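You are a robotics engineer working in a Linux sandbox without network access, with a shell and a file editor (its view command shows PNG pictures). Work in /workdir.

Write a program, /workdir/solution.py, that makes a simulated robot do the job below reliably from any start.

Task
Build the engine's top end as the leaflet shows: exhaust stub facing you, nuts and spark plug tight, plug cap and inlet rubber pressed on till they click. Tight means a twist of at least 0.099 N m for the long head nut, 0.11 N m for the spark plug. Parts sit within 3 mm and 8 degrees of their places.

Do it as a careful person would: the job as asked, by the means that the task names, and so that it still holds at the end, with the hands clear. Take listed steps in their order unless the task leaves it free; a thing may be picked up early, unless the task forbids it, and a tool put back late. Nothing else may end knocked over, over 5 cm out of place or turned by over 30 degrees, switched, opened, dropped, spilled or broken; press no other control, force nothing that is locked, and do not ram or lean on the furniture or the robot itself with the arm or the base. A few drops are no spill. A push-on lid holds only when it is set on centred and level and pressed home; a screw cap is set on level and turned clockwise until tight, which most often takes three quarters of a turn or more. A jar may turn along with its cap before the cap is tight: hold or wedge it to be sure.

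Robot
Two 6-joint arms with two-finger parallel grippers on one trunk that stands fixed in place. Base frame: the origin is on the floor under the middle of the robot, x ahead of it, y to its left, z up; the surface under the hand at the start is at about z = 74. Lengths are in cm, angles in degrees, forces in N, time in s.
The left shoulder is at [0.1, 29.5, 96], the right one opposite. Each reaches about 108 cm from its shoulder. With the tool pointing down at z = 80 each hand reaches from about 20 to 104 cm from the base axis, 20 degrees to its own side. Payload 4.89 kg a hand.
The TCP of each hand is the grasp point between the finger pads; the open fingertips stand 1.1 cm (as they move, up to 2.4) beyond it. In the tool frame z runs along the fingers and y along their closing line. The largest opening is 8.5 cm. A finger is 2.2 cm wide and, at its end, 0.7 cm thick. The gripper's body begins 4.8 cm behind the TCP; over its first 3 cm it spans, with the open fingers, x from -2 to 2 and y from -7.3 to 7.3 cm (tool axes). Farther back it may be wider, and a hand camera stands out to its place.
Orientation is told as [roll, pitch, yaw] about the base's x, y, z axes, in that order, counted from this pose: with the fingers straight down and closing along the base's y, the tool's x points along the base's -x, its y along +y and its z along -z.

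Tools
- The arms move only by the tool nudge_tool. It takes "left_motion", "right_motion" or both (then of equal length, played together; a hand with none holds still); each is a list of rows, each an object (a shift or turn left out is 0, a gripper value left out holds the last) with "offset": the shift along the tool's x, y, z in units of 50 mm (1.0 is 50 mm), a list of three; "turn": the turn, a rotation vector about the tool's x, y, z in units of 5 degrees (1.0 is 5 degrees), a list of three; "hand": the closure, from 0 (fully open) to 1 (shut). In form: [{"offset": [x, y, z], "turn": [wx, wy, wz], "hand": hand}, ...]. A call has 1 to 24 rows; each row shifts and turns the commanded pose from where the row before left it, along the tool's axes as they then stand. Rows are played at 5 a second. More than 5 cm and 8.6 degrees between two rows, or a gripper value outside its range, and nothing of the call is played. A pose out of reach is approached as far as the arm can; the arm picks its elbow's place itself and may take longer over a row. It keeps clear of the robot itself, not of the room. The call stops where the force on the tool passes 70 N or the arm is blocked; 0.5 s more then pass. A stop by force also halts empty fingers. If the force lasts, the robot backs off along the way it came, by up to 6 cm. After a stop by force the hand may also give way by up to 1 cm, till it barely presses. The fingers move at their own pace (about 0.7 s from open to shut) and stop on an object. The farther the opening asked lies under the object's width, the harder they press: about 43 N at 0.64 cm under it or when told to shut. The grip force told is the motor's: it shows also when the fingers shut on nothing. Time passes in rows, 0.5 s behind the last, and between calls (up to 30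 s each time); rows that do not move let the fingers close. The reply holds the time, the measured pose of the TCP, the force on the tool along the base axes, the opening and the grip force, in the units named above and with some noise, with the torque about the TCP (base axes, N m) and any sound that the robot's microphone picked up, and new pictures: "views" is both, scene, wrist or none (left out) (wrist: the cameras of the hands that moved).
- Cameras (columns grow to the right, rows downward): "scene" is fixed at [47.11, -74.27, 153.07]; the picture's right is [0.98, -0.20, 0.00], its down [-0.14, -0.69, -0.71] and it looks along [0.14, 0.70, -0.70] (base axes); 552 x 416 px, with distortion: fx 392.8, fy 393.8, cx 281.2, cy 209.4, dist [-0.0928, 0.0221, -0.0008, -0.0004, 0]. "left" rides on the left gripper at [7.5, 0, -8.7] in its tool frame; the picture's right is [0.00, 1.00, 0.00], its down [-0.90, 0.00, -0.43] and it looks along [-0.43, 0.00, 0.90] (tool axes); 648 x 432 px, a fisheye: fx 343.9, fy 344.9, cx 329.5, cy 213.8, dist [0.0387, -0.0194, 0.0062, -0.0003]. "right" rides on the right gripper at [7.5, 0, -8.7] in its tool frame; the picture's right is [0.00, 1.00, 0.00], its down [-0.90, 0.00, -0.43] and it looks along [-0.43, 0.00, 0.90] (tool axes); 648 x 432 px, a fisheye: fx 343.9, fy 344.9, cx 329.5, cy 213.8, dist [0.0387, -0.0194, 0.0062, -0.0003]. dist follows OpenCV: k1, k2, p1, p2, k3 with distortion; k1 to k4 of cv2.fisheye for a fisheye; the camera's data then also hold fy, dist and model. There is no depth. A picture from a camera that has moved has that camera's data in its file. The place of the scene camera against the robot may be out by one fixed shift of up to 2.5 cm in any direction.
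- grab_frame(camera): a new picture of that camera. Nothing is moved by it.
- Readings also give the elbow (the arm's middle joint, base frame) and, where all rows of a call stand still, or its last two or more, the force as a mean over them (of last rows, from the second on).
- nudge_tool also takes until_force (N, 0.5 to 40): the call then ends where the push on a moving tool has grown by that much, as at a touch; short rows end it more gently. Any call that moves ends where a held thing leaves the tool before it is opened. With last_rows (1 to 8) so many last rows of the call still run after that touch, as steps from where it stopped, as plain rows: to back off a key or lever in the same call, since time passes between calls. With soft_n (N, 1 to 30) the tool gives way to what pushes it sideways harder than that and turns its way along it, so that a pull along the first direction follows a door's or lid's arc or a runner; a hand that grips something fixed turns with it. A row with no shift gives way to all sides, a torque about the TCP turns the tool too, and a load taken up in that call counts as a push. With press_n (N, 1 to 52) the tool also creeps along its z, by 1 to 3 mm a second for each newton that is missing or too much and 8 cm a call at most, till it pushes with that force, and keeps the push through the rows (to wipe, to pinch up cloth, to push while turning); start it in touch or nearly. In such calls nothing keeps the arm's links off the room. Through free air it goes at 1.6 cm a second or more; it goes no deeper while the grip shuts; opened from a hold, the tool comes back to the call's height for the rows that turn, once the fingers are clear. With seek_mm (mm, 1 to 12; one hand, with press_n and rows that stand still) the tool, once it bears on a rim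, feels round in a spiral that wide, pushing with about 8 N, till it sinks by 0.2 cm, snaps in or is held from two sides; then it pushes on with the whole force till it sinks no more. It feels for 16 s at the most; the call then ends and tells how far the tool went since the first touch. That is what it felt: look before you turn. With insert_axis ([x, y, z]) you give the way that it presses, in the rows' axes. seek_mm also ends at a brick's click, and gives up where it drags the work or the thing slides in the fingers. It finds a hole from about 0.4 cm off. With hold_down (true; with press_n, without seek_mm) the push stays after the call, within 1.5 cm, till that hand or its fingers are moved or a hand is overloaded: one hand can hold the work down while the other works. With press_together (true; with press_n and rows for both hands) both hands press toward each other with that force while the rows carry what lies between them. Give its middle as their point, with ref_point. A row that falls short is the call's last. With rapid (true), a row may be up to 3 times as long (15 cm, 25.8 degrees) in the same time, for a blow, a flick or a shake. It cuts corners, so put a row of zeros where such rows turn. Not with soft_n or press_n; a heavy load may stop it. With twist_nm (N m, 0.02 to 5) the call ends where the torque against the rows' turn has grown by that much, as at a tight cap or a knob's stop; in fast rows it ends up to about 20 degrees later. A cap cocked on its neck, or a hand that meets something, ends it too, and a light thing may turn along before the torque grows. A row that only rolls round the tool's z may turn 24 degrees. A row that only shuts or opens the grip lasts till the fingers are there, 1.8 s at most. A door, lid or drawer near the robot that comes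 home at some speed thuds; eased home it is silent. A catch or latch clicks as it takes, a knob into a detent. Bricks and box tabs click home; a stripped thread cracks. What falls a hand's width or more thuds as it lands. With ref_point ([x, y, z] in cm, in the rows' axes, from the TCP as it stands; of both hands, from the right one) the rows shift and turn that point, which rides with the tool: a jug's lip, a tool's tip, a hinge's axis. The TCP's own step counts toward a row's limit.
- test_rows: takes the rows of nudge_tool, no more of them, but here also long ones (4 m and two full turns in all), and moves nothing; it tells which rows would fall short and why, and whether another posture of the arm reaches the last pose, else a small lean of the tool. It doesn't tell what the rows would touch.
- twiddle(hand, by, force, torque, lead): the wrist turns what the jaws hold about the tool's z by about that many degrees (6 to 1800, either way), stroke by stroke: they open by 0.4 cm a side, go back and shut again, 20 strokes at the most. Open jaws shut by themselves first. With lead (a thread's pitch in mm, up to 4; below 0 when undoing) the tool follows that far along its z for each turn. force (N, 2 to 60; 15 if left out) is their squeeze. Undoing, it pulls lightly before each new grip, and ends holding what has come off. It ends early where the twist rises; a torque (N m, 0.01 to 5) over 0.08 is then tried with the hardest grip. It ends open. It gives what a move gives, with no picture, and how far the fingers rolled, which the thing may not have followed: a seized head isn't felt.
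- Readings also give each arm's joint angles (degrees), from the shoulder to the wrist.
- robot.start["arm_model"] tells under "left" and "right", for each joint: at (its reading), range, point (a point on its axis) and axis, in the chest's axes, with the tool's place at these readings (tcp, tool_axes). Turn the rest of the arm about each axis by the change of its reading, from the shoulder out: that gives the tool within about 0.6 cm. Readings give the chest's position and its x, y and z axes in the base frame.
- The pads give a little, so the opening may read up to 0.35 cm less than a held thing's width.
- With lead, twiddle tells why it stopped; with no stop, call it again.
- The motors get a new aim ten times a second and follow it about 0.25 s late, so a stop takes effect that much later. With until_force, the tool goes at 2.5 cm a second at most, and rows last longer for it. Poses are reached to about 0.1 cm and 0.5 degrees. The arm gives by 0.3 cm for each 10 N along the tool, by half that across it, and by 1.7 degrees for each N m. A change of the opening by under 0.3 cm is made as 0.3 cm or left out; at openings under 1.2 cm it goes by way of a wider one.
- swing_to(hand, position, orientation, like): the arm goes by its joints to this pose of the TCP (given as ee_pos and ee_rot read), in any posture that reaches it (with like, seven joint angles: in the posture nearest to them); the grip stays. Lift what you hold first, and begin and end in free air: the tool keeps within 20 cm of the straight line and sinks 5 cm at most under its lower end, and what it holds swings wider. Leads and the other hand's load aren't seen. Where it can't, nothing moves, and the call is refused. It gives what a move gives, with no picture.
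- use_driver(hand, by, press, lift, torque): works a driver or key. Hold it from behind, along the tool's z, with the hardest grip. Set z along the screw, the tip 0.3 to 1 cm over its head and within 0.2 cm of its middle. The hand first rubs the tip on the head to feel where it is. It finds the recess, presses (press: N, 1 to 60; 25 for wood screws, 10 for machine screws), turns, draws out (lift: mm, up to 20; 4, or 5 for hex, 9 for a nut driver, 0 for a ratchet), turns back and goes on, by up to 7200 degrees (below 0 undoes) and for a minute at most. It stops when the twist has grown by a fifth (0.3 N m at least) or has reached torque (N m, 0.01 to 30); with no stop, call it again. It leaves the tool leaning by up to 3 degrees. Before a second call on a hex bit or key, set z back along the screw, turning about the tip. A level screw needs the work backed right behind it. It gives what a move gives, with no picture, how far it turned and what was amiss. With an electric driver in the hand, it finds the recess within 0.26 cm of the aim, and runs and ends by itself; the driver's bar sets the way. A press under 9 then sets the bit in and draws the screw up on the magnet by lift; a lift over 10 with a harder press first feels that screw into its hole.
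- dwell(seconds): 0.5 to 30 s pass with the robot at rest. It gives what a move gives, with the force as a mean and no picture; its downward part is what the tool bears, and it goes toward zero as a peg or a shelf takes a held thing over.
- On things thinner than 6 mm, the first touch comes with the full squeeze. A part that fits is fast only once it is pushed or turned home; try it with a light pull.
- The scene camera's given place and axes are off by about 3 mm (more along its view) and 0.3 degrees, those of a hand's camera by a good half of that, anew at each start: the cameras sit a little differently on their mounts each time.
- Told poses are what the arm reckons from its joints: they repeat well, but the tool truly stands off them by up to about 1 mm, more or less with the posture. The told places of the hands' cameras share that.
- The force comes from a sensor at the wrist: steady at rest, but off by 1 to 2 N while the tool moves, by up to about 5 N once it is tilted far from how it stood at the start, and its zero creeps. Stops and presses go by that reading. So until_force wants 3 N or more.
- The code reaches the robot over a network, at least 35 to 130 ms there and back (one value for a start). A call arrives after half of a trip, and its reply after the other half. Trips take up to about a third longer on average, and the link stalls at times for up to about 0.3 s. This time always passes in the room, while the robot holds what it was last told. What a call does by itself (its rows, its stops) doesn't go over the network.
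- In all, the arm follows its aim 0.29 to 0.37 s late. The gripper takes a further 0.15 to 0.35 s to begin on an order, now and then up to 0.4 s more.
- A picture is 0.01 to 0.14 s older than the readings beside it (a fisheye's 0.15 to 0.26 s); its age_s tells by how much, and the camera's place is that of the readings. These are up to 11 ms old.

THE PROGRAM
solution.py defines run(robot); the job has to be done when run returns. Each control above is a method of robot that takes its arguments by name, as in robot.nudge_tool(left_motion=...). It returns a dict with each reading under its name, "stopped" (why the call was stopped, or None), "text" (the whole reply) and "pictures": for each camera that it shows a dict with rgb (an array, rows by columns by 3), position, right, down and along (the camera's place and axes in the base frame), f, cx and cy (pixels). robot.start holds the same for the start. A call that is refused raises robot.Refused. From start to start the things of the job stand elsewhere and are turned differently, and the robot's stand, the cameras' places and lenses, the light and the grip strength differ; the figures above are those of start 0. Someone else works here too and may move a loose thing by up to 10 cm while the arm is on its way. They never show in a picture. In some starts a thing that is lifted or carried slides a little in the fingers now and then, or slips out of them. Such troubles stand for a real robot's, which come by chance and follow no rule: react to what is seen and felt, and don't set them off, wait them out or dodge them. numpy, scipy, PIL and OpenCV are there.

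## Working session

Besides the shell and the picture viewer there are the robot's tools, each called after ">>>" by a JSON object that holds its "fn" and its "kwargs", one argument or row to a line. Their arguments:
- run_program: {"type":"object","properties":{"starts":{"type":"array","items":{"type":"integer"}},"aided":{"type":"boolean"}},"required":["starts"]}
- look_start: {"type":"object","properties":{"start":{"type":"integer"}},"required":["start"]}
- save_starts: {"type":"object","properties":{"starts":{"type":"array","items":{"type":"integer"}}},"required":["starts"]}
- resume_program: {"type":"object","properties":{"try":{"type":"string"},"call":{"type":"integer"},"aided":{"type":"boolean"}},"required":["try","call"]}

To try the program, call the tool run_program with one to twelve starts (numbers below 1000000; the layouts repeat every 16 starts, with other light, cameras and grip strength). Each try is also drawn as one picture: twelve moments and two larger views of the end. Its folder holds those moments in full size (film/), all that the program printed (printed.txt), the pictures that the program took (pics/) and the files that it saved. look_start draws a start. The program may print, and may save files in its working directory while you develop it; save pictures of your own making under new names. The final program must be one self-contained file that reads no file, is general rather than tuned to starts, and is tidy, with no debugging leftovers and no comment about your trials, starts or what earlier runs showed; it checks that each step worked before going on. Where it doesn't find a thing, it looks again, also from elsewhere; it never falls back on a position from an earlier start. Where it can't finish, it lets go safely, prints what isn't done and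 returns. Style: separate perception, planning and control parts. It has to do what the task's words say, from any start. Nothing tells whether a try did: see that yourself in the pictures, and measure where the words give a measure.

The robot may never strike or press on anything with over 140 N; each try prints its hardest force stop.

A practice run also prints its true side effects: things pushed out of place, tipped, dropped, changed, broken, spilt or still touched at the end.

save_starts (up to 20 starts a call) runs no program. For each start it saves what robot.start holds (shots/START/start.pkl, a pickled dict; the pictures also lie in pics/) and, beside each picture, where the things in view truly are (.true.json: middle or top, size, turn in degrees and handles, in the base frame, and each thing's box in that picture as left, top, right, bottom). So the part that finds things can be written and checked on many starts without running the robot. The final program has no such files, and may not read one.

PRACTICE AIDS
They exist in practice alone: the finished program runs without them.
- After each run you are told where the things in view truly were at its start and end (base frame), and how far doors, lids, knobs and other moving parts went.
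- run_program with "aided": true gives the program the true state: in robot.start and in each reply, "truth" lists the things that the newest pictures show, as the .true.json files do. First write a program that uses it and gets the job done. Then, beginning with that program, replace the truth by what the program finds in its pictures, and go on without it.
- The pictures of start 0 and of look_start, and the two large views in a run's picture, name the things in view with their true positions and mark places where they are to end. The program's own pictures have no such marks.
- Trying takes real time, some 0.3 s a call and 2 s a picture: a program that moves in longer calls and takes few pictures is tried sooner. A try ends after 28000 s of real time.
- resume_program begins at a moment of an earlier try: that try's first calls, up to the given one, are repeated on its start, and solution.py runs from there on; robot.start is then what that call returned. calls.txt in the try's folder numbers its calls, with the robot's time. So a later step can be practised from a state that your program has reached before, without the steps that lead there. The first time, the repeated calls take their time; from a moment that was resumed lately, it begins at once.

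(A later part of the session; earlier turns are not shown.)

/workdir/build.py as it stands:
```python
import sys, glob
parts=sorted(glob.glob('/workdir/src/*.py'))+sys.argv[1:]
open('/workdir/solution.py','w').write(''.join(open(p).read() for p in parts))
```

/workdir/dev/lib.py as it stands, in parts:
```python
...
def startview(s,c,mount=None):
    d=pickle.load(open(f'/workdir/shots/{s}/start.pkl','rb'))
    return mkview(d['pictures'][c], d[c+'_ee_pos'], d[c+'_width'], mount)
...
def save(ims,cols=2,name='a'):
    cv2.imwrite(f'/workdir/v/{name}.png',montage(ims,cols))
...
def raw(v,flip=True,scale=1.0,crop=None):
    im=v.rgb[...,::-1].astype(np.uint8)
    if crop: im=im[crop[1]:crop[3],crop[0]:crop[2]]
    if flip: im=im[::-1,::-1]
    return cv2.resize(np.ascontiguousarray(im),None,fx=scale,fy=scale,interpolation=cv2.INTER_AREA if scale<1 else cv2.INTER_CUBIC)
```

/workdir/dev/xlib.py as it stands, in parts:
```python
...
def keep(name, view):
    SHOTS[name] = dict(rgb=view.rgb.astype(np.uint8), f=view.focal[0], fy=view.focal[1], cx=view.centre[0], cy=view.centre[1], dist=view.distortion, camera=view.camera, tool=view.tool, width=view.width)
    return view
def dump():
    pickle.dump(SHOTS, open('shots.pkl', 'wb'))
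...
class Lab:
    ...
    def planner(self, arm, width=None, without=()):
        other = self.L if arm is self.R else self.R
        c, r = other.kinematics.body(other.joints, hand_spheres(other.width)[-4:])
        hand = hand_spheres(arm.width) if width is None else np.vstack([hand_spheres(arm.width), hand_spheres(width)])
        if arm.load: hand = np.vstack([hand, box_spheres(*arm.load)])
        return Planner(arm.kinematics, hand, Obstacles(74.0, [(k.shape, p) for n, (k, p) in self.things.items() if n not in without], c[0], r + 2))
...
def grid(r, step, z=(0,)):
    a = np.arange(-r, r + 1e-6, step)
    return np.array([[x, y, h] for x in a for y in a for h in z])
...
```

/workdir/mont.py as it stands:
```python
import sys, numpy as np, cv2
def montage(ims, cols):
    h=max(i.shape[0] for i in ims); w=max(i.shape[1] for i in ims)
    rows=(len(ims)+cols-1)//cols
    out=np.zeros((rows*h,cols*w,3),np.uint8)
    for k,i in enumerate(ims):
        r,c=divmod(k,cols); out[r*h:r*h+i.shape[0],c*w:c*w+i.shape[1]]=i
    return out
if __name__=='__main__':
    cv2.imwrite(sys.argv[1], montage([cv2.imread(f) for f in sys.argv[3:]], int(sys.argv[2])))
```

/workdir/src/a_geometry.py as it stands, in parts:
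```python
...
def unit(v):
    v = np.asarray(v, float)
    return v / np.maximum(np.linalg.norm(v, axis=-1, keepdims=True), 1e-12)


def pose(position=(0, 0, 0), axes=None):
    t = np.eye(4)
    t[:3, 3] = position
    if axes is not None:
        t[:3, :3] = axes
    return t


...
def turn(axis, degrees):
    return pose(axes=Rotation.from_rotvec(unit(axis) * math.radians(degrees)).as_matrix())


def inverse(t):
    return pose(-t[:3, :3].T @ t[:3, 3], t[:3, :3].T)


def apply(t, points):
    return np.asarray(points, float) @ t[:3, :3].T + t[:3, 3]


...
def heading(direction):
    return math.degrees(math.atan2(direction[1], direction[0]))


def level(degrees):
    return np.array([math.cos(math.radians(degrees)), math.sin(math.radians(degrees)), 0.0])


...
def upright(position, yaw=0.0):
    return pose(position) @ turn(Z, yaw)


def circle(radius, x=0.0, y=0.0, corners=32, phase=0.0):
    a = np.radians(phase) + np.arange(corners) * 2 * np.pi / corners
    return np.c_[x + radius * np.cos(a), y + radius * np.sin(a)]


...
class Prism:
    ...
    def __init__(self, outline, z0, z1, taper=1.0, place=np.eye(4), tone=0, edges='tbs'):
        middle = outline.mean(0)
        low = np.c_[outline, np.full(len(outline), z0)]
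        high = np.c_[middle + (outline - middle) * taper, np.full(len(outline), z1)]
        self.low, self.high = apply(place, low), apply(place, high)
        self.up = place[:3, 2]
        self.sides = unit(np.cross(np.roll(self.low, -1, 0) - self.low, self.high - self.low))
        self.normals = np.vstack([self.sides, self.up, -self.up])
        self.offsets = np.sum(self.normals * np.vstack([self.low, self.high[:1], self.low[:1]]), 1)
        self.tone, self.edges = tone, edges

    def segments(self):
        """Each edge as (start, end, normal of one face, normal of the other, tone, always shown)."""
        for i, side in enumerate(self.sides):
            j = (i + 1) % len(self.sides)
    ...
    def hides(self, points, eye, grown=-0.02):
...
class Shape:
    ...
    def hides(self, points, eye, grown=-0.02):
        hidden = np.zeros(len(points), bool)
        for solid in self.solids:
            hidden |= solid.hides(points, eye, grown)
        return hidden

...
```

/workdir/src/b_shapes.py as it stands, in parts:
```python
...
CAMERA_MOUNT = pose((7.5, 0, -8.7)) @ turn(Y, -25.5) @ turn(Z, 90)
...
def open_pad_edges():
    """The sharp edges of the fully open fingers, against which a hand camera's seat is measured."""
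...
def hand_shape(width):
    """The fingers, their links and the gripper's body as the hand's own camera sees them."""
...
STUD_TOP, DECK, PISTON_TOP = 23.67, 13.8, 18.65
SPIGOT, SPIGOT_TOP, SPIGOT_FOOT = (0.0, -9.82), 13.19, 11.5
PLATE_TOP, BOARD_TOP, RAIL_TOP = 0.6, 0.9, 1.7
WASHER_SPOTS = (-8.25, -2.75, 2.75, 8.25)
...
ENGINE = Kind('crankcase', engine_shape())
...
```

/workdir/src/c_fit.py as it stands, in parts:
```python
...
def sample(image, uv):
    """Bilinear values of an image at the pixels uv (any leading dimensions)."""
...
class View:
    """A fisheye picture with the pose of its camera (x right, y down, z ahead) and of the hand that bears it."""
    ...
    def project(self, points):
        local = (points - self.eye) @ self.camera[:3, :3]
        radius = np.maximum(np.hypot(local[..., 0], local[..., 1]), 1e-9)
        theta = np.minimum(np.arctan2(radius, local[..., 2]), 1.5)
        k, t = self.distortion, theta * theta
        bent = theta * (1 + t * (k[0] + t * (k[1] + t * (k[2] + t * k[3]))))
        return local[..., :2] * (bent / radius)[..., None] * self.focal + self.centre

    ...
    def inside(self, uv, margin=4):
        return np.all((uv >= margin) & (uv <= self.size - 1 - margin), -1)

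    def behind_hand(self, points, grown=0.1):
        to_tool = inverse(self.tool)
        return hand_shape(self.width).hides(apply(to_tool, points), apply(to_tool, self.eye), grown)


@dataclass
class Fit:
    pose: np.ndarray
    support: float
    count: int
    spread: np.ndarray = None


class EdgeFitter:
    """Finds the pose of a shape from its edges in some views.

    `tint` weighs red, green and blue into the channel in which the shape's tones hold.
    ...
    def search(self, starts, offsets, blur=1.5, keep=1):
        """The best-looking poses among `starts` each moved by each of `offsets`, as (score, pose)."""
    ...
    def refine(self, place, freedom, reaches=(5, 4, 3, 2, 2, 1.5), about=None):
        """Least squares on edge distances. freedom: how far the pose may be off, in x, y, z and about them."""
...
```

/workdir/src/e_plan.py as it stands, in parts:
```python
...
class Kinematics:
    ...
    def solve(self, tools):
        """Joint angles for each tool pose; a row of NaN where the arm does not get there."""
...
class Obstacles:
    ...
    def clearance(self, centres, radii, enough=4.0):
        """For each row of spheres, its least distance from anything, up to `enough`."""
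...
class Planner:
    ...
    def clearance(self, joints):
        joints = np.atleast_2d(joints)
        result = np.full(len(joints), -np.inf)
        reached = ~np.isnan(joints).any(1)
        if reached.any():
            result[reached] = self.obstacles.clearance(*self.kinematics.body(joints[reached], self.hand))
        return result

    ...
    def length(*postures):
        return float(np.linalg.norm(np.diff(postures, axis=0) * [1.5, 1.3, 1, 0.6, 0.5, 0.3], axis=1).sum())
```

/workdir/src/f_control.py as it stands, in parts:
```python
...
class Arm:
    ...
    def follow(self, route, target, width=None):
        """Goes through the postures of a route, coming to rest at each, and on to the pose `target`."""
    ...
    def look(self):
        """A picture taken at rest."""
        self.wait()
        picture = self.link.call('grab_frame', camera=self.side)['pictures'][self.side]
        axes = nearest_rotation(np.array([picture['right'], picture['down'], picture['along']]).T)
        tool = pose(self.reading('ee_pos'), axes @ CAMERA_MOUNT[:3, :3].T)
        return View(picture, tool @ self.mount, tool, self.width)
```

```bash
cd /workdir; cat dev/lib.py; cat dev/x5.py; cat dev/x4.py
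```

```text
import glob, pickle, sys
sys.path.insert(0,'/workdir')
for _f in sorted(glob.glob('/workdir/src/*.py')):
    exec(compile(open(_f).read(), _f, 'exec'))
from mont import montage
np.set_printoptions(precision=3,suppress=True,linewidth=170)
def told_axes(p): 
    u,_,vt=np.linalg.svd(np.array([p['right'],p['down'],p['along']]).T); return u@vt
def mkview(p, tcp, w, mount=None):
    R=told_axes(p)@CAMERA_MOUNT[:3,:3].T
    tool=pose(tcp,R)
    return View(p, tool@(CAMERA_MOUNT if mount is None else mount), tool, w)
def startview(s,c,mount=None):
    d=pickle.load(open(f'/workdir/shots/{s}/start.pkl','rb'))
    return mkview(d['pictures'][c], d[c+'_ee_pos'], d[c+'_width'], mount)
def overlay(view, pts_list, zoom=4, pad=15, gamma=1.0, centre=None, half=None, flip=True):
    """pts_list: list of world point arrays"""
    uvs=[view.project(p) for p in pts_list]
    allp=np.vstack(uvs) if uvs else None
    if centre is None:
        lo=np.maximum(allp.min(0)-pad,0).astype(int); hi=np.minimum(allp.max(0)+pad,view.size).astype(int)
    else:
        c=view.project(np.array(centre,float)) if len(centre)==3 else np.array(centre)
        lo=np.maximum(c-half,0).astype(int); hi=np.minimum(c+half,view.size).astype(int)
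    if (hi-lo).min()<2: return np.zeros((10,10,3),np.uint8)
    im=((view.rgb[lo[1]:hi[1],lo[0]:hi[0],::-1]/255)**gamma*255).astype(np.uint8)
    im=cv2.resize(im,None,fx=zoom,fy=zoom,interpolation=cv2.INTER_CUBIC)
    for uv,col in zip(uvs,itertools.cycle([(0,0,255),(0,255,0),(255,0,255),(255,255,0),(0,255,255)])):
        for q in uv:
            q=((q-lo+0.5)*zoom-0.5)
            if np.abs(q).max()<5000: cv2.circle(im,(int(round(q[0]*4)),int(round(q[1]*4))),4,col,-1,cv2.LINE_AA,2)
    return np.ascontiguousarray(im[::-1,::-1]) if flip else im
def drawfit(f, place, zoom=4, **kw):
    out=[]
    for v in f.views:
        p=f.edges(v,place)[0]
        if len(p): out.append(overlay(v,[apply(v.tool@place if f.riding else place,p)],zoom,**kw))
    return out
def save(ims,cols=2,name='a'):
    cv2.imwrite(f'/workdir/v/{name}.png',montage(ims,cols))
def calib(p,tcp):
    v=mkview(p,tcp,8.53); f=EdgeFitter(open_pad_edges(),[v],riding=True,hand=False)
    g=np.array([[x,y,z] for x in np.arange(-.5,.51,.05) for y in np.arange(-.5,.51,.05) for z in (-.4,-.2,0,.2,.4)])
    r=f.refine(f.search([np.eye(4)],g,1.0)[0][1],[.3,.3,.3,.15,.15,.15],reaches=(3,2,2,1.5),about=CAMERA_MOUNT[:3,3])
    return inverse(r.pose)@CAMERA_MOUNT
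def loadviews(path):
    P=pickle.load(open(path,'rb')); M={}
    for n,p in P.items():
        if p['side'] not in M and p['w']>8.4: M[p['side']]=calib(p,p['tcp'])
    return {n:mkview(p,p['tcp'],p['w'],M[p['side']]) for n,p in P.items()}
def tri(obs,flip=True):
    A=np.zeros((3,3));b=np.zeros(3)
    for v,uv in obs:
        r=v.rays(np.array([647-uv[0],431-uv[1]] if flip else uv,float));M=np.eye(3)-np.outer(r,r);A+=M;b+=M@v.eye
    return np.linalg.solve(A,b)
def ortho(v,frame,half,res=0.02,grid=1.0,gamma=1.0):
    """frame x -> up in image, y -> left"""
    g=np.arange(half,-half,-res); G=np.stack(np.meshgrid(g,g,indexing='ij'),-1); G=np.dstack([G,np.zeros(G.shape[:2])])
    uv=v.project(apply(frame,G)).astype(np.float32)
    im=cv2.remap(v.rgb,uv,None,cv2.INTER_CUBIC)[...,::-1]; im=np.ascontiguousarray(((np.clip(im,0,255)/255)**gamma*255).astype(np.uint8))
    if grid:
        for a in np.arange(-int(half),half,grid):
            for b in np.arange(-int(half),half,grid):
                cv2.circle(im,(int(round((half-b)/res)),int(round((half-a)/res))),2 if (a==0 or b==0) else 1,(0,0,255),-1)
    return im
def fitdims(make,q,views,place,freedom,steps=6,fixed=(),reach=(3,3,2,2,1.5,1.5),**kw):
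    q=dict(q); names=[k for k in q if k not in fixed]
    for it in range(steps):
        sh=make(**q); f=EdgeFitter(sh,views,**kw); r=f.refine(place,freedom,reaches=(reach[it],)*2); place=r.pose
        from scipy.spatial import cKDTree
        alts=[]
        for k in names:
            s2=make(**{**q,k:q[k]+1e-4})
            if len(s2.points)!=len(sh.points): s2=make(**{**q,k:q[k]-1e-4}); alts.append((sh.points-s2.points)/1e-4)
            else: alts.append((s2.points-sh.points)/1e-4)
        tree=cKDTree(sh.points); A=[];D=[];W=[]
        fr=np.maximum(freedom,1e-4)*np.r_[1,1,1,np.radians([1,1,1])]
        for v in views:
            p,n,t=f.edges(v,place)
            if not len(p): continue
            idx=tree.query(p)[1]; w=apply(place,p); uv=v.project(w); d,st=f.match(v,uv,n,t,reach[it])
            S=np.stack([np.sum((v.project(w+1e-3*e)-uv)*n,1)*1e3 for e in (X,Y,Z)],1)
            A.append(np.c_[np.stack([np.sum(S*(a[idx]@place[:3,:3].T),1) for a in alts],1),S,np.cross(w-place[:3,3],S)]);D.append(d);W.append(st**2/(st**2+36))
        A=np.vstack(A);D=np.concatenate(D);W=np.concatenate(W);x=np.zeros(A.shape[1]);pr=np.diag(np.r_[np.full(len(names),4.0),fr**-2.0])
        for _ in range(5):
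            w=W/(1+((D-A@x)/(0.4*reach[it]))**2)**2; H=(A.T*w)@A+pr; x=np.linalg.solve(H,(A.T*w)@D)
        for k,dx in zip(names,x): q[k]+=dx
        x=x[len(names):]; place=pose(place[:3,3]+x[:3],Rotation.from_rotvec(x[3:]).as_matrix()@place[:3,:3])
    sd=np.sqrt(np.diag(np.linalg.inv(H)))
    print(' '.join(f'{k}={q[k]:.3f}({s:.2f})' for k,s in zip(names,sd)),'| at',place[:3,3],'yaw %.2f'%heading(place[:3,0]),'z',place[:3,2],'support %.2f'%r.support)
    return q,place,EdgeFitter(make(**q),views,**kw)
def loadshots(run):
    P=pickle.load(open(f'/workdir/runs/{run}/shots.pkl','rb'))
    return {n:View(p,p['camera'],p['tool'],p['width']) for n,p in P.items()}
def raw(v,flip=True,scale=1.0,crop=None):
    im=v.rgb[...,::-1].astype(np.uint8)
    if crop: im=im[crop[1]:crop[3],crop[0]:crop[2]]
    if flip: im=im[::-1,::-1]
    return cv2.resize(np.ascontiguousarray(im),None,fx=scale,fy=scale,interpolation=cv2.INTER_AREA if scale<1 else cv2.INTER_CUBIC)
def go(robot):
    lab = Lab(robot); L, R = lab.L, lab.R; T = lab.things = start0()
    calibrate(L); calibrate(R); e = assembled(T)
    T['cap'] = CAP, upright((51.4, -41.8, 75.03), -78) @ turn(Y, 90) @ shift(z=-2.4)
    k, p = T['nut0']
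    g = shift(x=0.53, z=2.25) @ DOWN @ turn(Y, -45) @ shift(x=1.1, z=-2.44)
    del T['nut0']
    opts = [p @ f @ turn(Z, a) for f in (np.eye(4), shift(z=2.8) @ turn(X, 180)) for a in (0, 180)]
    room = lab.planner(R, 3.0).room_at([o @ g for o in opts]); print(room, R.kinematics.solve([o @ g for o in opts]))
    T['nut0'] = k, opts[np.argmax(room)]
    k, hold = xpick(lab, R, 'nut0', g, 3.0, 0, free=(.3, .05, .1, 2, 2, 2))
    print(hold)
    stud = STUDS[3]
    for a in range(0, 360, 15):
        t = e @ shift(*stud, STUD_TOP + 1.5) @ turn(Z, a) @ inverse(hold)
        if t[0, 2] > 0.69: break
    where = shift(*stud, STUD_TOP) @ turn(Z, a)
    e2 = xover(lab, R, 'nut0', where, free=(.1, .05, .1, 2, 2, 2))
    head_fit(lab, R.look(), [(k.shape, R.tool @ hold)])
    xlower(R, 22.4, e2, tries=1, force=4)
    print((inverse(e2) @ R.tool @ R.load[1])[:3, 3])
    keep('nut_low', R.look())
    say('open', R, R.set_width(2.8)); R.load = None
    R.slide(R.aim @ shift(z=-4)); R.set_width(8.53); keep('nut_free', R.look())
    lab.travel(R, e @ shift(*stud, 30) @ DOWN @ shift(z=-2.44), 8.53)
    v = keep('nut_top', R.look()); e2 = head_fit(lab, v)
    p = max((EdgeFitter(NUT.shape, [v], NUT.tint).refine(e2 @ shift(*stud, z) @ turn(Z, a), (.05, .05, .4, 3, 3, 15)) for z in (22.4, 22.8, 23.2, 23.6) for a in (0, 20, 40)), key=lambda f: f.support)
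    print('nut', (inverse(e2) @ p.pose), p.support); p = inverse(e2) @ p.pose
    g = e2 @ shift(*stud, max(p[2, 3] + 1.4, 24.9)) @ DOWN @ shift(z=-2.44)
    R.slide(moved(g, 3 * Z), width=2.6); say('down', R, R.slide(g, 0.4, until_force=5))
    for i in range(3):
        r = lab.link.call('twiddle', hand='right', by=720, force=15, torque=0.15, lead=1.25); say('twiddle', R, r); print(R.reading('ee_rot'), [k for k in r if not k.startswith(('left', 'right'))])
        if r['stopped']: break
    R.aim = R.tool
    R.slide(moved(R.aim, 5 * Z)); R.set_width(8.53); keep('nut_end', R.look())
def go(robot):
    lab = Lab(robot); L, R = lab.L, lab.R; T = lab.things = start0()
    calibrate(L); calibrate(R); e = T['engine'][1]
    del T['dowel0'], T['dowel1'], T['green']; T['rubber'] = RUBBER, e @ shift(*SPIGOT, 12)
    g = turn(Z, -90) @ shift(0, -3.3, 6.8 - 1.5) @ DOWN @ shift(z=-2.37)
    g = shift(0, 3.3, 6.8 - 1.5) @ DOWN @ shift(z=-2.37)
    k, hold = xpick(lab, L, 'barrel', g, 4.4, 0)
    e2 = xover(lab, L, 'barrel', shift(z=STUD_TOP))
    xlower(L, DECK + 0.1, e2, force=8)
    say('press', L, L.play([{}] * 6, press_n=15)); print((inverse(e2) @ L.tool @ L.load[1])[:3, 3])
    xrelease(lab, L, 'barrel', 4.4, e2, shift(z=DECK + .2))
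    g = shift(0, 3.05, -0.15) @ DOWN @ shift(z=-2.42)
    k, hold = xpick(lab, L, 'copper', g, 3.4, 0)
    e2 = xover(lab, L, 'copper', shift(z=STUD_TOP))
    xlower(L, 21.0, e2, force=4)
    xrelease(lab, L, 'copper', 3.2, e2, shift(z=20.8))
    T['head'] = HEAD, T['head'][1] @ turn(Z, 180)
    g = shift(0, 0, 1.45) @ DOWN @ shift(z=-2.4)
    k, hold = xpick(lab, L, 'head', g, 4.2, 0)
    e2 = xover(lab, L, 'head', shift(z=STUD_TOP))
    xlower(L, 20.9, e2, force=6)
    say('press', L, L.play([{}] * 6, press_n=15)); print((inverse(e2) @ L.tool @ L.load[1])[:3, 3])
    xrelease(lab, L, 'head', 4.2, e2, shift(z=21.0))
    lab.travel(L, down((58, 6, 100), 0, -25)); keep('head_side', L.look())
    lab.travel(L, down((48, 42, 108)))
    for i, stud in enumerate(STUDS):
        g = turn(Z, 98.3) @ shift(0, 0, -0.0) @ DOWN @ shift(z=-2.44)
        g = turn(Z, 98.3) @ shift(0, 0, -0.15) @ DOWN @ shift(z=-2.44)
        k, hold = xpick(lab, R, f'washer{i}', g, 3.0, 0, free=(.3, .05, .05, 1, 1, 0))
        e2 = xover(lab, R, f'washer{i}', shift(*stud, STUD_TOP) @ turn(Z, -8.3), free=(.2, .05, .05, 1, 1, 0))
        xlower(R, 22.4, e2, force=4)
        xrelease(lab, R, f'washer{i}', 2.6, e2, shift(*stud, 22.2), free=(.2, .2, .5, 3, 3, 0))
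```

View /workdir/start0/pics/000_scene.png

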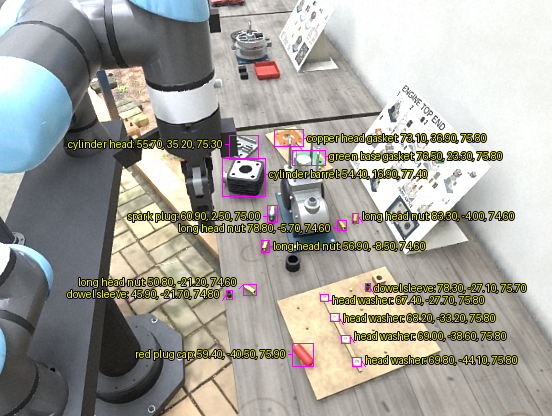

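```bash
cd /workdir; sed -i 's/SPIGOT, SPIGOT_TOP, SPIGOT_FOOT = (0.0, -9.82), 13.19, 11.5/SPIGOT, SPIGOT_TOP, SPIGOT_FOOT = (0.0, -9.82), 13.19, 12.0/' src/b_shapes.py; python3 build.py dev/xlib.py dev/x6.py; tail -3 runs/014_start0/calls.txt
```

```text
383 825.1 s nudge_tool
384 826.2 s dwell
385 826.4 s grab_frame
```

>>> {"fn": "resume_program", "kwargs": {
  "try": "014_start0",
  "call": 385
}}

```text
start 0: the program ran to its end; ended at 879 s after 42 calls; force stops 0; side effects: none; picture: runs/015_start0/film.png
truly, at the start (base frame, cm): green base gasket middle [76.5, 23.3, 75.8], turned -76.0 degrees; copper head gasket middle [73.1, 36.9, 75.8], turned -76.0 degrees; cylinder barrel middle [54.4, 16.9, 77.4], turned -113.0 degrees; cylinder head middle [55.7, 35.2, 75.3], turned 46.0 degrees; dowel sleeve middle [78.3, -27.1, 75.7], turned 19.0 degrees; dowel sleeve middle [45.9, -21.7, 74.8], turned 155.0 degrees; head washer middle [67.4, -27.7, 75.8], turned -82.0 degrees; head washer middle [68.2, -33.2, 75.8], turned -82.0 degrees; head washer middle [69.0, -38.6, 75.8], turned -82.0 degrees; head washer middle [69.8, -44.1, 75.8], turned -82.0 degrees; long head nut middle [50.8, -21.2, 74.6], turned 38.0 degrees; long head nut middle [78.8, -5.7, 74.6], turned -177.0 degrees; long head nut middle [56.9, -8.5, 74.6], turned 151.0 degrees; long head nut middle [83.3, -4.0, 74.6], turned 151.0 degrees; spark plug middle [60.9, 2.5, 75.0], turned 165.0 degrees; red plug cap middle [59.4, -40.5, 75.9], turned -47.0 degrees
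truly, at the end (base frame, cm): green base gasket middle [69.5, 3.0, 87.9], turned 180.0 degrees; cylinder barrel middle [68.2, 3.0, 91.4], turned -91.0 degrees; cylinder head middle [69.5, 2.9, 96.3], turned 90.0 degrees; head washer middle [66.6, 5.8, 96.3], turned -90.0 degrees; head washer middle [72.4, 0.1, 96.3], turned -89.0 degrees; head washer middle [72.4, 5.9, 96.3], turned -89.0 degrees; head washer middle [66.7, 0.1, 96.3], turned -88.0 degrees; long head nut middle [66.6, 0.1, 97.8], turned 163.0 degrees; long head nut middle [78.8, -5.7, 74.6], turned -177.0 degrees; long head nut middle [56.9, -8.5, 74.6], turned 151.0 degrees; long head nut middle [83.3, -4.0, 74.6], turned 151.0 degrees; spark plug middle [60.9, 2.5, 75.0], turned 165.0 degrees; red plug cap middle [51.4, -41.8, 75.0], turned -168.0 degrees; inlet rubber middle [69.5, -6.8, 87.5], turned -100.0 degrees; leaflet middle [100.8, 2.4, 87.3], turned -88.0 degrees; gasket rest middle [74.8, 30.1, 74.8], turned -76.0 degrees
left mount [ 7.546  0.057 -8.589]
right mount [ 7.732  0.123 -8.772]
[[ 1.    -0.031 -0.    66.555]
 [ 0.031  1.    -0.002  0.174]
 [ 0.     0.002  1.    96.403]
 [ 0.     0.     0.     1.   ]] 1.0
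down t836.5 [ 65.92   0.14 100.5 ] w2.45 F [-1.6 -0.3  1.8] T [ 0.05 -0.09  0.04] g 0.0 
0.02016
grip t839.7 [ 65.92   0.17 100.51] w1.48 F [-1.4  1.3  1.9] T [-0.12 -0.12  0.01] g 43.0 
8 tq -0.074 [-0.6  4.   1.7] w 1.48 lag 0.3 
16 tq 0.016 [-1.4  2.3  3.1] w 1.44 lag 0.1 
24 tq 0.065 [-2.6  4.   0.3] w 1.37 lag -0.3 
32 tq -0.158 [-3.5  3.6  0.6] w 1.3 lag 0.1 
40 tq -0.179 [-3.1  4.1 -0.1] w 1.3 lag -0.0 
48 tq -0.139 [-3.6  3.6 -0.4] w 1.3 lag 0.2 
56 tq -0.091 [-2.3  3.2  0.9] w 1.3 lag 0.1 
64 tq -0.081 [-2.5  3.5  0.9] w 1.3 lag 0.2 
56 tq -0.013 [-0.3  3.9  2.3] w 1.3 lag -0.2 
48 tq -0.015 [-4.2  4.3  1.8] w 1.3 lag -0.2 
40 tq 0.063 [-2.7  3.9  2.1] w 1.3 lag -0.4 
32 tq 0.107 [-5.1  1.8  2.5] w 1.3 lag -0.3 
24 tq 0.222 [-4.4  3.1  2.9] w 1.33 lag -0.5 
16 tq 0.258 [-2.2  3.3  1.3] w 1.33 lag -0.2 
8 tq 0.409 [-3.5  3.4  2.2] w 1.37 lag -0.3 
4 tq 0.387 [-4.3  2.3  2.2] w 1.4 lag -0.1 
0 tq 0.234 [-3.1  3.2  2.9] w 1.44 lag 0.2 
-4 tq 0.343 [-2.6  5.7  2.6] w 1.44 lag -0.1 
-8 tq 0.276 [-3.6  3.8  2.8] w 1.48 lag -0.0 
-12 tq 0.266 [-1.2  5.2  1. ] w 1.48 lag 0.2 
-16 tq 0.244 [-3.   5.8  1.9] w 1.48 lag 0.1 
-20 tq 0.224 [-2.   6.   1.4] w 1.48 lag 0.1 
-24 tq 0.198 [-0.1  6.2  1.6] w 1.48 lag 0.1 
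-28 tq 0.140 [-0.5  6.8  1.5] w 1.48 lag 0.2 
-32 tq 0.093 [0.2 5.9 2.1] w 1.44 lag 0.2 
-36 tq 0.058 [-0.5  5.7  0.6] w 1.44 lag 0.4 
-40 tq -0.013 [0.7 5.3 2.1] w 1.4 lag 0.1 
-44 tq -0.065 [3.1 6.1 1.7] w 1.37 lag 0.4 
-48 tq 0.053 [2.1 5.6 2.4] w 1.33 lag 0.0 
[ -inf  -inf -3.26 -3.52 -3.26 -3.35  -inf  -inf  -inf  -inf -4.15 -5.18  -inf  -inf -1.64 -1.25 -4.15 -5.47  -inf  -inf -1.64 -1.64  -inf  -inf  -inf  -inf -4.38 -6.35
  -inf  -inf -0.56 -0.57 -4.38 -6.24  -inf  -inf -0.56 -0.56  -inf  -inf]
[[-0.5    0.    -0.866  1.863]
 [ 0.     1.     0.     0.   ]
 [ 0.866  0.    -0.5    5.073]
 [ 0.     0.     0.     1.   ]]
```

```bash
cd /workdir
cat > /tmp/a.py <<'E'
exec(open('/workdir/dev/lib.py').read())
import json
for s in list(range(16))+[16,17,33]:
    d=pickle.load(open(f'/workdir/shots/{s}/start.pkl','rb'))
    print(s,np.round(d['left_ee_pos'],1),np.round(d['right_ee_pos'],1),d['chest position'],np.round(d['chest axes'][0],3))
ims=[]
for s in (5,14):
    for c in ('left','right'): ims.append(raw(startview(s,c),scale=0.8))
save(ims)
print(json.load(open(glob.glob('/workdir/shots/5/pics/*left.true.json')[0])).__repr__()[:600])
E
python3 /tmp/a.py
```

```text
0 [ 46.8   7.7 116.6] [ 45.2 -33.  116.1] [0.01, 0.0, 96.0] [1. 0. 0.]
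1 [ 54.5  12.9 115.3] [ 49.2 -26.9 117.3] [-0.01, 0.01, 96.02] [1. 0. 0.]
2 [ 46.6   8.8 118.8] [ 43.6 -35.2 119.2] [-0.01, -0.01, 96.0] [1. 0. 0.]
3 [ 52.6  19.4 116.4] [ 47.4 -30.  114.5] [0.0, 0.01, 95.99] [1. 0. 0.]
4 [ 45.6  12.9 119.3] [ 60.6 -40.4 109.5] [-0.01, -0.0, 95.99] [1. 0. 0.]
5 [ 52.3  20.  114.4] [ 61.8 -31.2 112.2] [0.02, -0.01, 96.0] [ 1. -0.  0.]
6 [ 54.   15.2 115.7] [ 61.5 -31.  115.8] [-0.01, -0.01, 95.99] [ 1. -0.  0.]
7 [ 45.7  12.7 117.7] [ 51.  -23.3 117.3] [0.0, -0.01, 95.99] [ 1. -0.  0.]
8 [ 54.2  14.1 115.3] [ 49.7 -25.9 111.1] [0.01, 0.01, 95.98] [ 1. -0.  0.]
9 [ 55.2   9.8 113. ] [ 65.6 -39.9 109. ] [0.01, -0.01, 95.99] [ 1. -0.  0.]
10 [ 54.6  12.8 113.6] [ 50.2 -24.9 115.9] [0.01, 0.02, 96.01] [ 1. -0.  0.]
11 [ 53.5  16.6 109.3] [ 56.8 -27.3 111.1] [-0.01, 0.01, 96.0] [ 1. -0.  0.]
12 [ 58.5  15.7 111.6] [ 64.1 -31.3 112.1] [0.01, -0.01, 96.0] [ 1. -0.  0.]
13 [ 52.8  18.5 112. ] [ 56.6 -38.5 109.8] [-0.01, 0.01, 96.02] [ 1. -0.  0.]
14 [ 61.   12.6 108.9] [ 61.1 -42.9 112.3] [0.0, -0.03, 96.0] [1. 0. 0.]
15 [ 52.8  18.7 117.6] [ 57.  -26.8 114.2] [-0.01, -0.01, 96.01] [ 1. -0.  0.]
16 [ 46.6   8.8 119. ] [ 51.2 -32.6 112.8] [0.0, 0.01, 95.99] [ 1. -0.  0.]
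17 [ 59.4  21.5 113. ] [ 48.  -28.9 114.1] [0.01, 0.02, 96.0] [1. 0. 0.]
33 [ 53.2  17.7 116.9] [ 52.5 -28.8 109. ] [-0.01, 0.01, 96.0] [1. 0. 0.]
{'time_s': 0.0, 'things': [{'name': 'green base gasket', 'centre': [90.6, 22.8, 75.8], 'size': [8.8, 8.8, 0.2], 'yaw': -88.0, 'tilt': 0, 'foot_top_z': [75.7, 75.9], 'box': [319, 305, 368, 341]}, {'name': 'copper head gasket', 'centre': [90.0, 36.8, 75.8], 'size': [8.0, 8.0, 0.2], 'yaw': -88.0, 'tilt': 0, 'foot_top_z': [75.7, 75.9], 'box': [395, 303, 440, 337]}, {'name': 'cylinder barrel', 'centre': [70.2, 22.2, 77.4], 'size': [9.6, 12.1, 6.8], 'yaw': -164.0, 'tilt': 0, 'foot_top_z': [74.0, 80.8], 'box': [296, 195, 384, 278]}, {'name': 'cylinder head', 'centre': [71.3, 39.0, 75.3], 'size': [9.6
```

View /workdir/v/a.png

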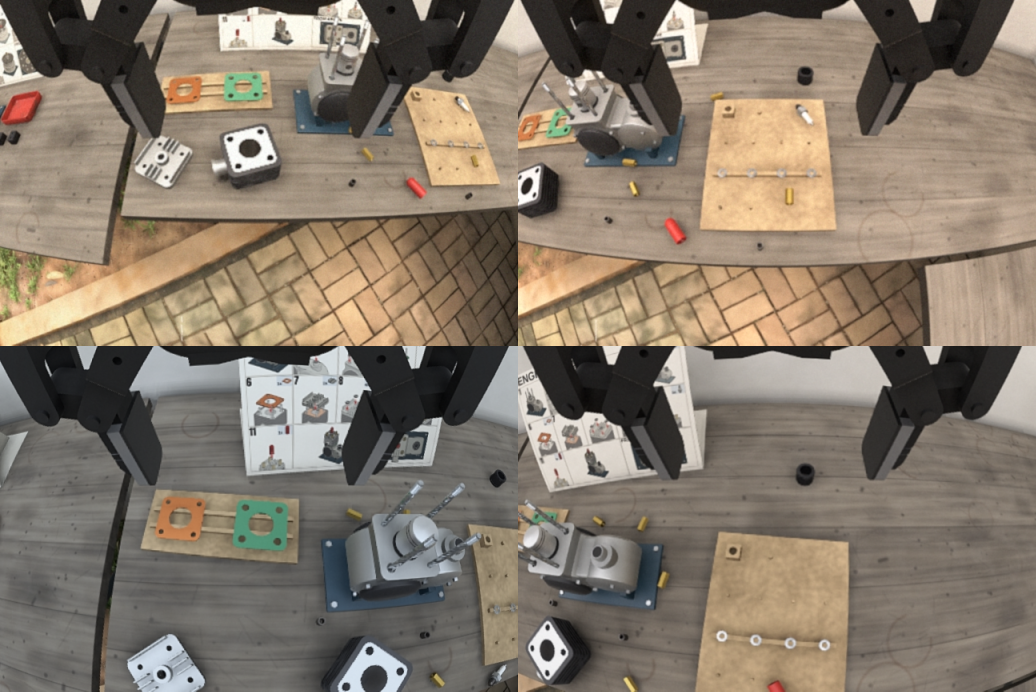

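```bash
cd /workdir; python3 - <<'E'
import re
s=open('src/c_fit.py').read()
s=s.replace('''        return hand_shape(self.width).hides(apply(to_tool, points), apply(to_tool, self.eye), grown)
''','''        return hand_shape(self.width).hides(apply(to_tool, points), apply(to_tool, self.eye), grown)

    def covered_by(self, placed):
        """A mask of the pixels that these (shape, pose) pairs cover."""
        mask = np.zeros(self.rgb.shape[:2], np.uint8)
        for shape, place in placed:
            for solid in shape.solids:
                points = apply(place, solid.wire)
                points = points[unit(points - self.eye) @ self.camera[:3, 2] > 0.15]
                if len(points) > 2:
                    hull = cv2.convexHull(np.round(8 * self.project(points)).astype(np.int32))
                    cv2.fillConvexPoly(mask, hull, 1, shift=3)
        return mask
''')
open('src/c_fit.py','w').write(s)
s=open('src/a_geometry.py').read()
s=s.replace('''        self.tone, self.edges = tone, edges

''','''        self.tone, self.edges = tone, edges
        corners = np.r_[self.low, self.high]
        self.wire = np.r_[corners, (corners + np.r_[np.roll(self.low, 1, 0), np.roll(self.high, 1, 0)]) / 2]

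''',1)
open('src/a_geometry.py','w').write(s)
E
cat > src/d_find.py <<'E'


# ======================================================================================
# Perception: finding the things of the job
# ======================================================================================

def lattice(reach, step, heights=(0.0,)):
    """Offsets on a level square grid."""
    span = np.arange(-round(reach / step), round(reach / step) + 1) * step
    return np.array(list(itertools.product(span, span, heights)))


def measure_mount(views):
    """The camera's pose in the tool frame, from pictures that show the fully open fingers."""
    fitter = EdgeFitter(open_pad_edges(), views, riding=True, hand=False)
    rough = fitter.search([np.eye(4)], lattice(0.5, 0.05, (-0.4, -0.2, 0, 0.2, 0.4)), 1.0)[0][1]
    fit = fitter.refine(rough, (0.3, 0.3, 0.3, 0.15, 0.15, 0.15), (3, 2, 2, 1.5), about=CAMERA_MOUNT[:3, 3])
    return inverse(fit.pose) @ inverse(views[0].tool) @ views[0].camera


class Mosaic:
    """Views laid onto a level grid, in colours taken relative to the bare table's."""

    STEP = 0.25

    def __init__(self, views, area, table, hiders=()):
        self.views, self.table = views, table
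        self.grid = np.stack(np.meshgrid(*(np.arange(low, high, self.STEP) for low, high in area), indexing='ij'), -1)
        self.clear = [1.0 - cv2.dilate(view.covered_by([(hand_shape(view.width), view.tool), *hiders]),
                                       np.ones((5, 5))).astype(np.float32) for view in views]
        self.shades = [view.shades() for view in views]

    def layer(self, heights, cue):
        """The mean over the views of cue(colour) at these heights, and how well each cell is seen."""
        points = np.dstack([self.grid, np.broadcast_to(heights, self.grid.shape[:2])])
        total, seen = 0.0, 0.0
        for view, clear, shades in zip(self.views, self.clear, self.shades):
            uv = view.project(points)
            weight = sample(clear, uv) * view.inside(uv) * 1600 / np.sum((points - view.eye) ** 2, -1)
            total, seen = total + weight * sample(cue(shades).astype(np.float32), uv), seen + weight
        return total / (seen + 0.1), seen

    def peaks(self, layer, size, least, most):
        """The places (x, y) of the strongest patches of about this size, strongest first."""
        smooth = cv2.GaussianBlur(layer, (0, 0), 0.3 * size / self.STEP)
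        tops = (smooth == ndimage.maximum_filter(smooth, int(1.2 * size / self.STEP) | 1)) & (smooth > least)
        return self.grid[tops][np.argsort(-smooth[tops])[:most]]
E
python3 - <<'E'
s=open('/workdir/src/c_fit.py').read()
s=s.replace('''    def behind_hand(self''','''    def shades(self):
        """Logarithms of red, green and blue, less their medians over the picture's plain grey parts."""
        logs = np.log(self.smooth + 10)
        some = logs[::6, ::6].reshape(-1, 3)
        some = some[some.mean(1) > np.log(60)]
        middle = np.median(some, 0)
        for _ in range(4):
            middle = np.median(some[np.argsort(np.ptp(some - 0.5 * middle, axis=1))[:len(some) // 2]], 0)
        return logs - middle

    def behind_hand(self''')
open('/workdir/src/c_fit.py','w').write(s)
E
cat > /tmp/a.py <<'E'
exec(open('/workdir/dev/lib.py').read())
import time
E=pickle.load(open('dev/engines.pkl','rb')); print(type(E), {k:(np.round(v[:3,3],2),round(heading(v[:3,0]),1)) for k,v in (E.items() if isinstance(E,dict) else enumerate(E))})
for s in (5,14,3,20,37):
  for c in ('left','right'):
    v=startview(s,c); sh=v.shades(); e=E[s%16]
    mid=np.log(v.smooth[0,0]+10)-sh[0,0]
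    pts=apply(e,[[-5.5,-10,.75],[-5.5,5,.75],[-12,-20,0],[-9,3,0],[10,-20,0]])
    print(s,c,np.exp(mid)-10, sample(sh,v.project(pts)).round(2).tolist())
E
python3 /tmp/a.py
```

```text
<class 'dict'> {0: (array([69.2 ,  2.89, 74.  ]), -0.5), 1: (array([79.25,  3.04, 74.  ]), 0.0), 2: (array([74.42,  2.88, 74.  ]), -0.4), 3: (array([74.4 ,  3.01, 74.  ]), -0.4), 4: (array([74.39,  3.02, 74.  ]), -0.1), 5: (array([84.06,  3.02, 74.  ]), 0.0), 6: (array([69.37,  2.98, 74.  ]), -0.3), 7: (array([74.41,  2.95, 74.  ]), -0.1), 8: (array([74.37,  2.84, 74.  ]), -0.3), 9: (array([74.43,  2.95, 74.  ]), -0.5), 10: (array([74.37,  2.99, 74.  ]), -0.3), 11: (array([74.41,  2.9 , 74.  ]), -0.3), 12: (array([74.41,  2.86, 74.  ]), -0.2), 13: (array([84.3 ,  2.87, 74.  ]), -0.2), 14: (array([64.46, -7.03, 74.  ]), -0.1), 15: (array([74.34,  2.87, 74.  ]), -0.6)}
5 left [162.198 146.991 128.886] [[-0.3199999928474426, -0.23000000417232513, -0.10999999940395355], [-0.7200000286102295, -0.38999998569488525, -0.1599999964237213], [-0.10999999940395355, -0.12999999523162842, -0.14000000059604645], [-0.07000000029802322, -0.07000000029802322, -0.07999999821186066], [-0.4000000059604645, -0.3400000035762787, -0.23999999463558197]]
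5 right [169.108 149.802 131.386] [[-0.7200000286102295, -0.4699999988079071, -0.27000001072883606], [-0.5799999833106995, -0.36000001430511475, -0.17000000178813934], [-0.09000000357627869, -0.09000000357627869, -0.09000000357627869], [-0.05000000074505806, -0.07000000029802322, -0.07000000029802322], [-0.18000000715255737, -0.18000000715255737, -0.1899999976158142]]
14 left [107.395 105.798 102.518] [[-0.6299999952316284, -0.3799999952316284, -0.17000000178813934], [-0.49000000953674316, -0.25, -0.03999999910593033], [-0.05000000074505806, -0.05999999865889549, -0.05999999865889549], [-0.25, -0.25, -0.23999999463558197], [-0.029999999329447746, -0.029999999329447746, -0.03999999910593033]]
14 right [125.402 116.449 107.066] [[-0.4699999988079071, -0.27000001072883606, -0.07999999821186066], [-0.30000001192092896, -0.11999999731779099, 0.05999999865889549], [-0.05000000074505806, -0.05999999865889549, -0.05999999865889549], [-0.2800000011920929, -0.28999999165534973, -0.28999999165534973], [-0.11999999731779099, -0.12999999523162842, -0.14000000059604645]]
3 left [127.076 121.761 114.439] [[-0.800000011920929, -0.5, -0.2800000011920929], [0.05999999865889549, 0.10999999940395355, 0.20000000298023224], [-0.3400000035762787, -0.3400000035762787, -0.3400000035762787], [-0.8700000047683716, -0.8700000047683716, -0.8399999737739563], [0.17000000178813934, 0.14000000059604645, 0.09000000357627869]]
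3 right [126.025 124.142 118.324] [[-0.7400000095367432, -0.44999998807907104, -0.2199999988079071], [-0.8600000143051147, -0.6200000047683716, -0.41999998688697815], [-0.3499999940395355, -0.3400000035762787, -0.3400000035762787], [-1.4900000095367432, -1.4500000476837158, -1.3899999856948853], [0.23000000417232513, 0.14000000059604645, -0.019999999552965164]]
20 left [167.132 160.084 149.65 ] [[-0.7300000190734863, -0.4399999976158142, -0.2199999988079071], [-0.6600000262260437, -0.36000001430511475, -0.15000000596046448], [-0.15000000596046448, -0.15000000596046448, -0.17000000178813934], [-0.11999999731779099, -0.12999999523162842, -0.14000000059604645], [-0.07000000029802322, -0.07000000029802322, -0.07999999821186066]]
20 right [138.951 129.899 117.096] [[-0.6800000071525574, -0.41999998688697815, -0.2199999988079071], [-0.5600000023841858, -0.3199999928474426, -0.10999999940395355], [-0.12999999523162842, -0.15000000596046448, -0.14000000059604645], [-0.11999999731779099, -0.12999999523162842, -0.12999999523162842], [-0.15000000596046448, -0.15000000596046448, -0.1599999964237213]]
37 left [150.879 134.833 116.978] [[-1.25, -1.2300000190734863, -1.190000057220459], [-0.699999988079071, -0.38999998569488525, -0.1599999964237213], [-0.10999999940395355, -0.11999999731779099, -0.12999999523162842], [-0.05000000074505806, -0.05999999865889549, -0.07000000029802322], [-1.25, -1.2300000190734863, -1.190000057220459]]
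37 right [167.814 159.743 144.468] [[-0.49000000953674316, -0.25, -0.03999999910593033], [-0.46000000834465027, -0.20999999344348907, -0.0], [0.009999999776482582, -0.009999999776482582, -0.009999999776482582], [0.05000000074505806, 0.03999999910593033, 0.03999999910593033], [-0.25, -0.25, -0.23999999463558197]]
```

```bash
cd /workdir; python3 - <<'E'
s=open('/workdir/src/c_fit.py').read()
a=s.index('    def shades(self):'); b=s.index('    def behind_hand(self')
s=s[:a]+'''    def shades(self, uv):
        """Logarithms of red, green and blue, less those of the greyish colour that prevails at the pixels uv."""
        logs = np.log(self.smooth + 10)
        some = sample(logs, uv)
        middle = np.median(some[np.argsort(np.ptp(some, axis=1))[:len(some) // 2 + 1]], 0)
        for _ in range(3):
            middle = np.median(some[np.argsort(np.ptp(some - middle, axis=1))[:len(some) // 2 + 1]], 0)
        return logs - middle

'''+s[b:]
open('/workdir/src/c_fit.py','w').write(s)
s=open('/workdir/src/d_find.py').read()
s=s.replace('''        self.shades = [view.shades() for view in views]
''','''        self.shades = []
        points = np.c_[self.grid[::6, ::6].reshape(-1, 2), np.full(self.grid[::6, ::6].size // 2, table)]
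        for view, clear in zip(views, self.clear):
            uv = view.project(points)
            seen = view.inside(uv) & (sample(clear, uv) > 0.5)
            self.shades.append(view.shades(uv[seen] if seen.sum() > 50 else view.size * lattice(0.4, 0.05)[:, :2] + view.size / 2))
''')
s+='''

def find_engine(views, table):
    """The crankcase, found by its blue plate."""
    mosaic = Mosaic(views, ((45, 105), (-35, 35)), table)
    blue = mosaic.layer(table + PLATE_TOP, lambda s: np.clip((s[..., 2] - s[..., 0] - 0.2) / 0.2, 0, 1))[0]
    fitter, fits = EdgeFitter(ENGINE.shape, views), []
    for x, y in mosaic.peaks(blue, 16, 0.03, 2):
        rough = fitter.search([upright((x + 2, y + 3, table))], lattice(10, 0.5), 3.0)[0][1]
        starts = [rough @ turn(Z, yaw) for yaw in range(-9, 10, 3)]
        rough = fitter.search(starts, lattice(1.2, 0.2, (-0.4, 0, 0.4)), 1.5)[0][1]
        fits.append(fitter.refine(rough, (0.5, 0.5, 0.5, 0, 0, 3)))
    return max(fits, key=lambda fit: fit.support, default=None)
'''
open('/workdir/src/d_find.py','w').write(s)
s=open('/workdir/src/b_shapes.py').read()
s=s.replace('PLATE_TOP, BOARD_TOP, RAIL_TOP = 0.6,','PLATE_TOP, BOARD_TOP, RAIL_TOP = 0.78,')
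open('/workdir/src/b_shapes.py','w').write(s)
E
cat > /tmp/a.py <<'E'
exec(open('/workdir/dev/lib.py').read())
import time
E=pickle.load(open('dev/engines.pkl','rb'))
for s in range(0,32):
    vs=[]
    for c in ('left','right'):
        v=startview(s,c); m=measure_mount([v]); vs.append(startview(s,c,m))
    t=time.time(); f=find_engine(vs,74.0)
    print(s, None if f is None else (np.round(f.pose[:3,3]-E[s%16][:3,3],2), round(heading(f.pose[:3,0]),1), round(f.support,2), f.count), round(time.time()-t,1))
E
python3 /tmp/a.py
```

```text
0 (array([-0.06, -0.03,  0.1 ]), -0.0, 0.63, 1646) 1.2
1 (array([ 0.08, -0.03, -0.35]), -0.1, 0.61, 1252) 0.6
2 (array([-0.64,  0.04,  0.27]), 0.7, 0.54, 1289) 1.1
3 (array([ 0.05, -0.04, -0.19]), -0.6, 0.68, 991) 0.6
4 (array([ 0.06,  0.  , -0.28]), -0.1, 0.74, 1631) 1.2
5 (array([ 0.46, -0.19, -0.61]), 0.5, 0.6, 1005) 1.2
6 (array([ 0.02,  0.02, -0.09]), -0.3, 0.69, 1927) 1.2
7 (array([ 0.17, -0.03, -0.35]), -0.4, 0.74, 1476) 1.2
8 (array([ 0.06, -0.03, -0.21]), -0.3, 0.65, 1235) 0.6
9 (array([ 0.03, -0.  , -0.15]), -0.4, 0.69, 1625) 1.2
10 (array([-0.02,  0.  , -0.02]), -0.4, 0.71, 1354) 1.2
11 (array([ 0.01, -0.01, -0.29]), -0.1, 0.56, 1343) 1.2
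12 (array([-0.01, -0.  , -0.06]), -0.3, 0.74, 1819) 1.2
13 (array([-0.02, -0.01, -0.1 ]), -0.2, 0.78, 840) 0.6
14 (array([ 0.01, -0.02, -0.07]), -0.1, 0.71, 1920) 1.2
15 (array([-0.  ,  0.  ,  0.01]), -0.5, 0.67, 1551) 1.1
16 (array([ 0.3 ,  0.05, -0.16]), -0.4, 0.74, 1895) 1.1
17 (array([-0.03, -0.16, -0.44]), 0.9, 0.56, 809) 0.6
18 (array([-0.02,  0.02, -0.01]), -0.4, 0.73, 1682) 1.2
19 (array([ 0.02,  0.02, -0.16]), 0.0, 0.67, 1476) 0.6
20 (array([-0.02, -0.11, -0.08]), -0.1, 0.72, 1616) 1.2
21 (array([ 0.38, -0.08, -0.37]), 0.1, 0.65, 1085) 1.2
22 (array([ 0.17,  0.08, -0.09]), -0.3, 0.71, 1628) 1.2
23 (array([-0.11,  0.1 , -0.06]), 0.1, 0.68, 1261) 0.6
24 (array([ 0.22,  0.04, -0.17]), -0.2, 0.68, 1618) 0.6
25 (array([-0.16, -0.01, -0.02]), -0.1, 0.75, 1740) 1.1
26 (array([-0.32, -0.01, -0.43]), -0.3, 0.52, 1324) 1.0
27 (array([ 0.15, -0.13, -0.04]), -0.3, 0.69, 1614) 1.1
28 (array([ 0.09, -0.  , -0.07]), -0.1, 0.61, 1095) 1.0
29 (array([ 0.09,  0.15, -0.2 ]), -0.1, 0.71, 1300) 0.5
30 (array([ 0.13, -0.03, -0.39]), -0.1, 0.66, 1814) 1.0
31 (array([ 0.11,  0.11, -0.1 ]), 0.0, 0.71, 1368) 1.0
```

```bash
cd /workdir; cat > src/e_sight.py <<'E'


# ======================================================================================
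# Planning: where to look from
# ======================================================================================

def camera_poses(eyes, target, aside=6.0):
    """Camera poses at each eye, in every roll, with the target a little off the middle, away from the fingers."""
    cameras = []
    for eye in eyes:
        ahead = unit(target - eye)
        for roll in range(0, 360, 30):
            right = unit(np.cross(level(roll), ahead))
            cameras.append(pose(eye, np.c_[right, np.cross(ahead, right), ahead]))
    return np.array(cameras) @ turn(X, -aside)


def vantages(planner, mount, joints, target, eyes, costs, hiders=()):
    """Tool poses from which the camera has a free sight of the target, the handiest first."""
    eyes, costs = np.asarray(eyes), np.asarray(costs, float)
    rim = target + np.r_[[np.zeros(3)], np.c_[circle(0.9, corners=4), np.zeros(4)]]
    costs = costs + [3 * np.mean(np.any([np.zeros(len(rim), bool)] + [
        shape.hides(apply(inverse(place), rim), apply(inverse(place), eye)) for shape, place in hiders], 0)) for eye in eyes]
    tools = camera_poses(eyes, target) @ inverse(mount)
    postures = planner.kinematics.solve(tools)
    costs = np.repeat(costs, len(tools) // len(eyes)) + np.array([planner.length(joints, q) for q in postures]) / 200
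    order = [i for i in np.argsort(costs) if np.isfinite(costs[i])]
    for first in range(0, len(order), 40):
        batch = order[first:first + 40]
        yield from (tools[i] for i, room in zip(batch, planner.clearance(postures[batch])) if room >= 2.0)
E
cat > dev/s1.py <<'E'
def run(robot):
    lab = Lab(robot); L, R = lab.L, lab.R
    views = []
    for arm in (L, R):
        v = arm.look(); arm.mount = measure_mount([v]); v = View(robot.start['pictures'][arm.side], v.tool @ arm.mount, v.tool, v.width)
        views.append(keep(arm.side + '0', v))
    e = find_engine(views, 74.0).pose; e[2, 3] = 74
    plan = {L: [((-16, 0), (-26, 4)), ((14, 4), (8, 14)), ((6, 26), (0, 30)), ((-16, 26), (-24, 28))],
            R: [((-16, -16), (-24, -18)), ((14, -10), (8, -20)), ((8, -40), (0, -42)), ((-16, -40), (-24, -42))]}
    for arm in (L, R):
        for i, (t, eye) in enumerate(plan[arm]):
            p = lab.planner(arm); p.obstacles.table = 101.5
            target = e[:3, 3] + [*t, 0]; offs = lattice(15, 5, (-3, 0, 4))
            for tool in vantages(p, arm.mount, arm.joints, target, e[:3, 3] + [*eye, 40] + offs, np.linalg.norm(offs, axis=1) / 12):
                route = p.route(arm.joints, arm.kinematics.solve(tool)[0])
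                if route: break
            arm.follow(route, tool)
            v = keep(f'{arm.side}{i + 1}', arm.look()); print(arm.side, i, (v.eye - e[:3, 3]).round(0), v.tool[:3, 2], arm.link.readings['time'])
    dump()
E
python3 build.py dev/xlib.py dev/s1.py
```

```text
(no output)
```

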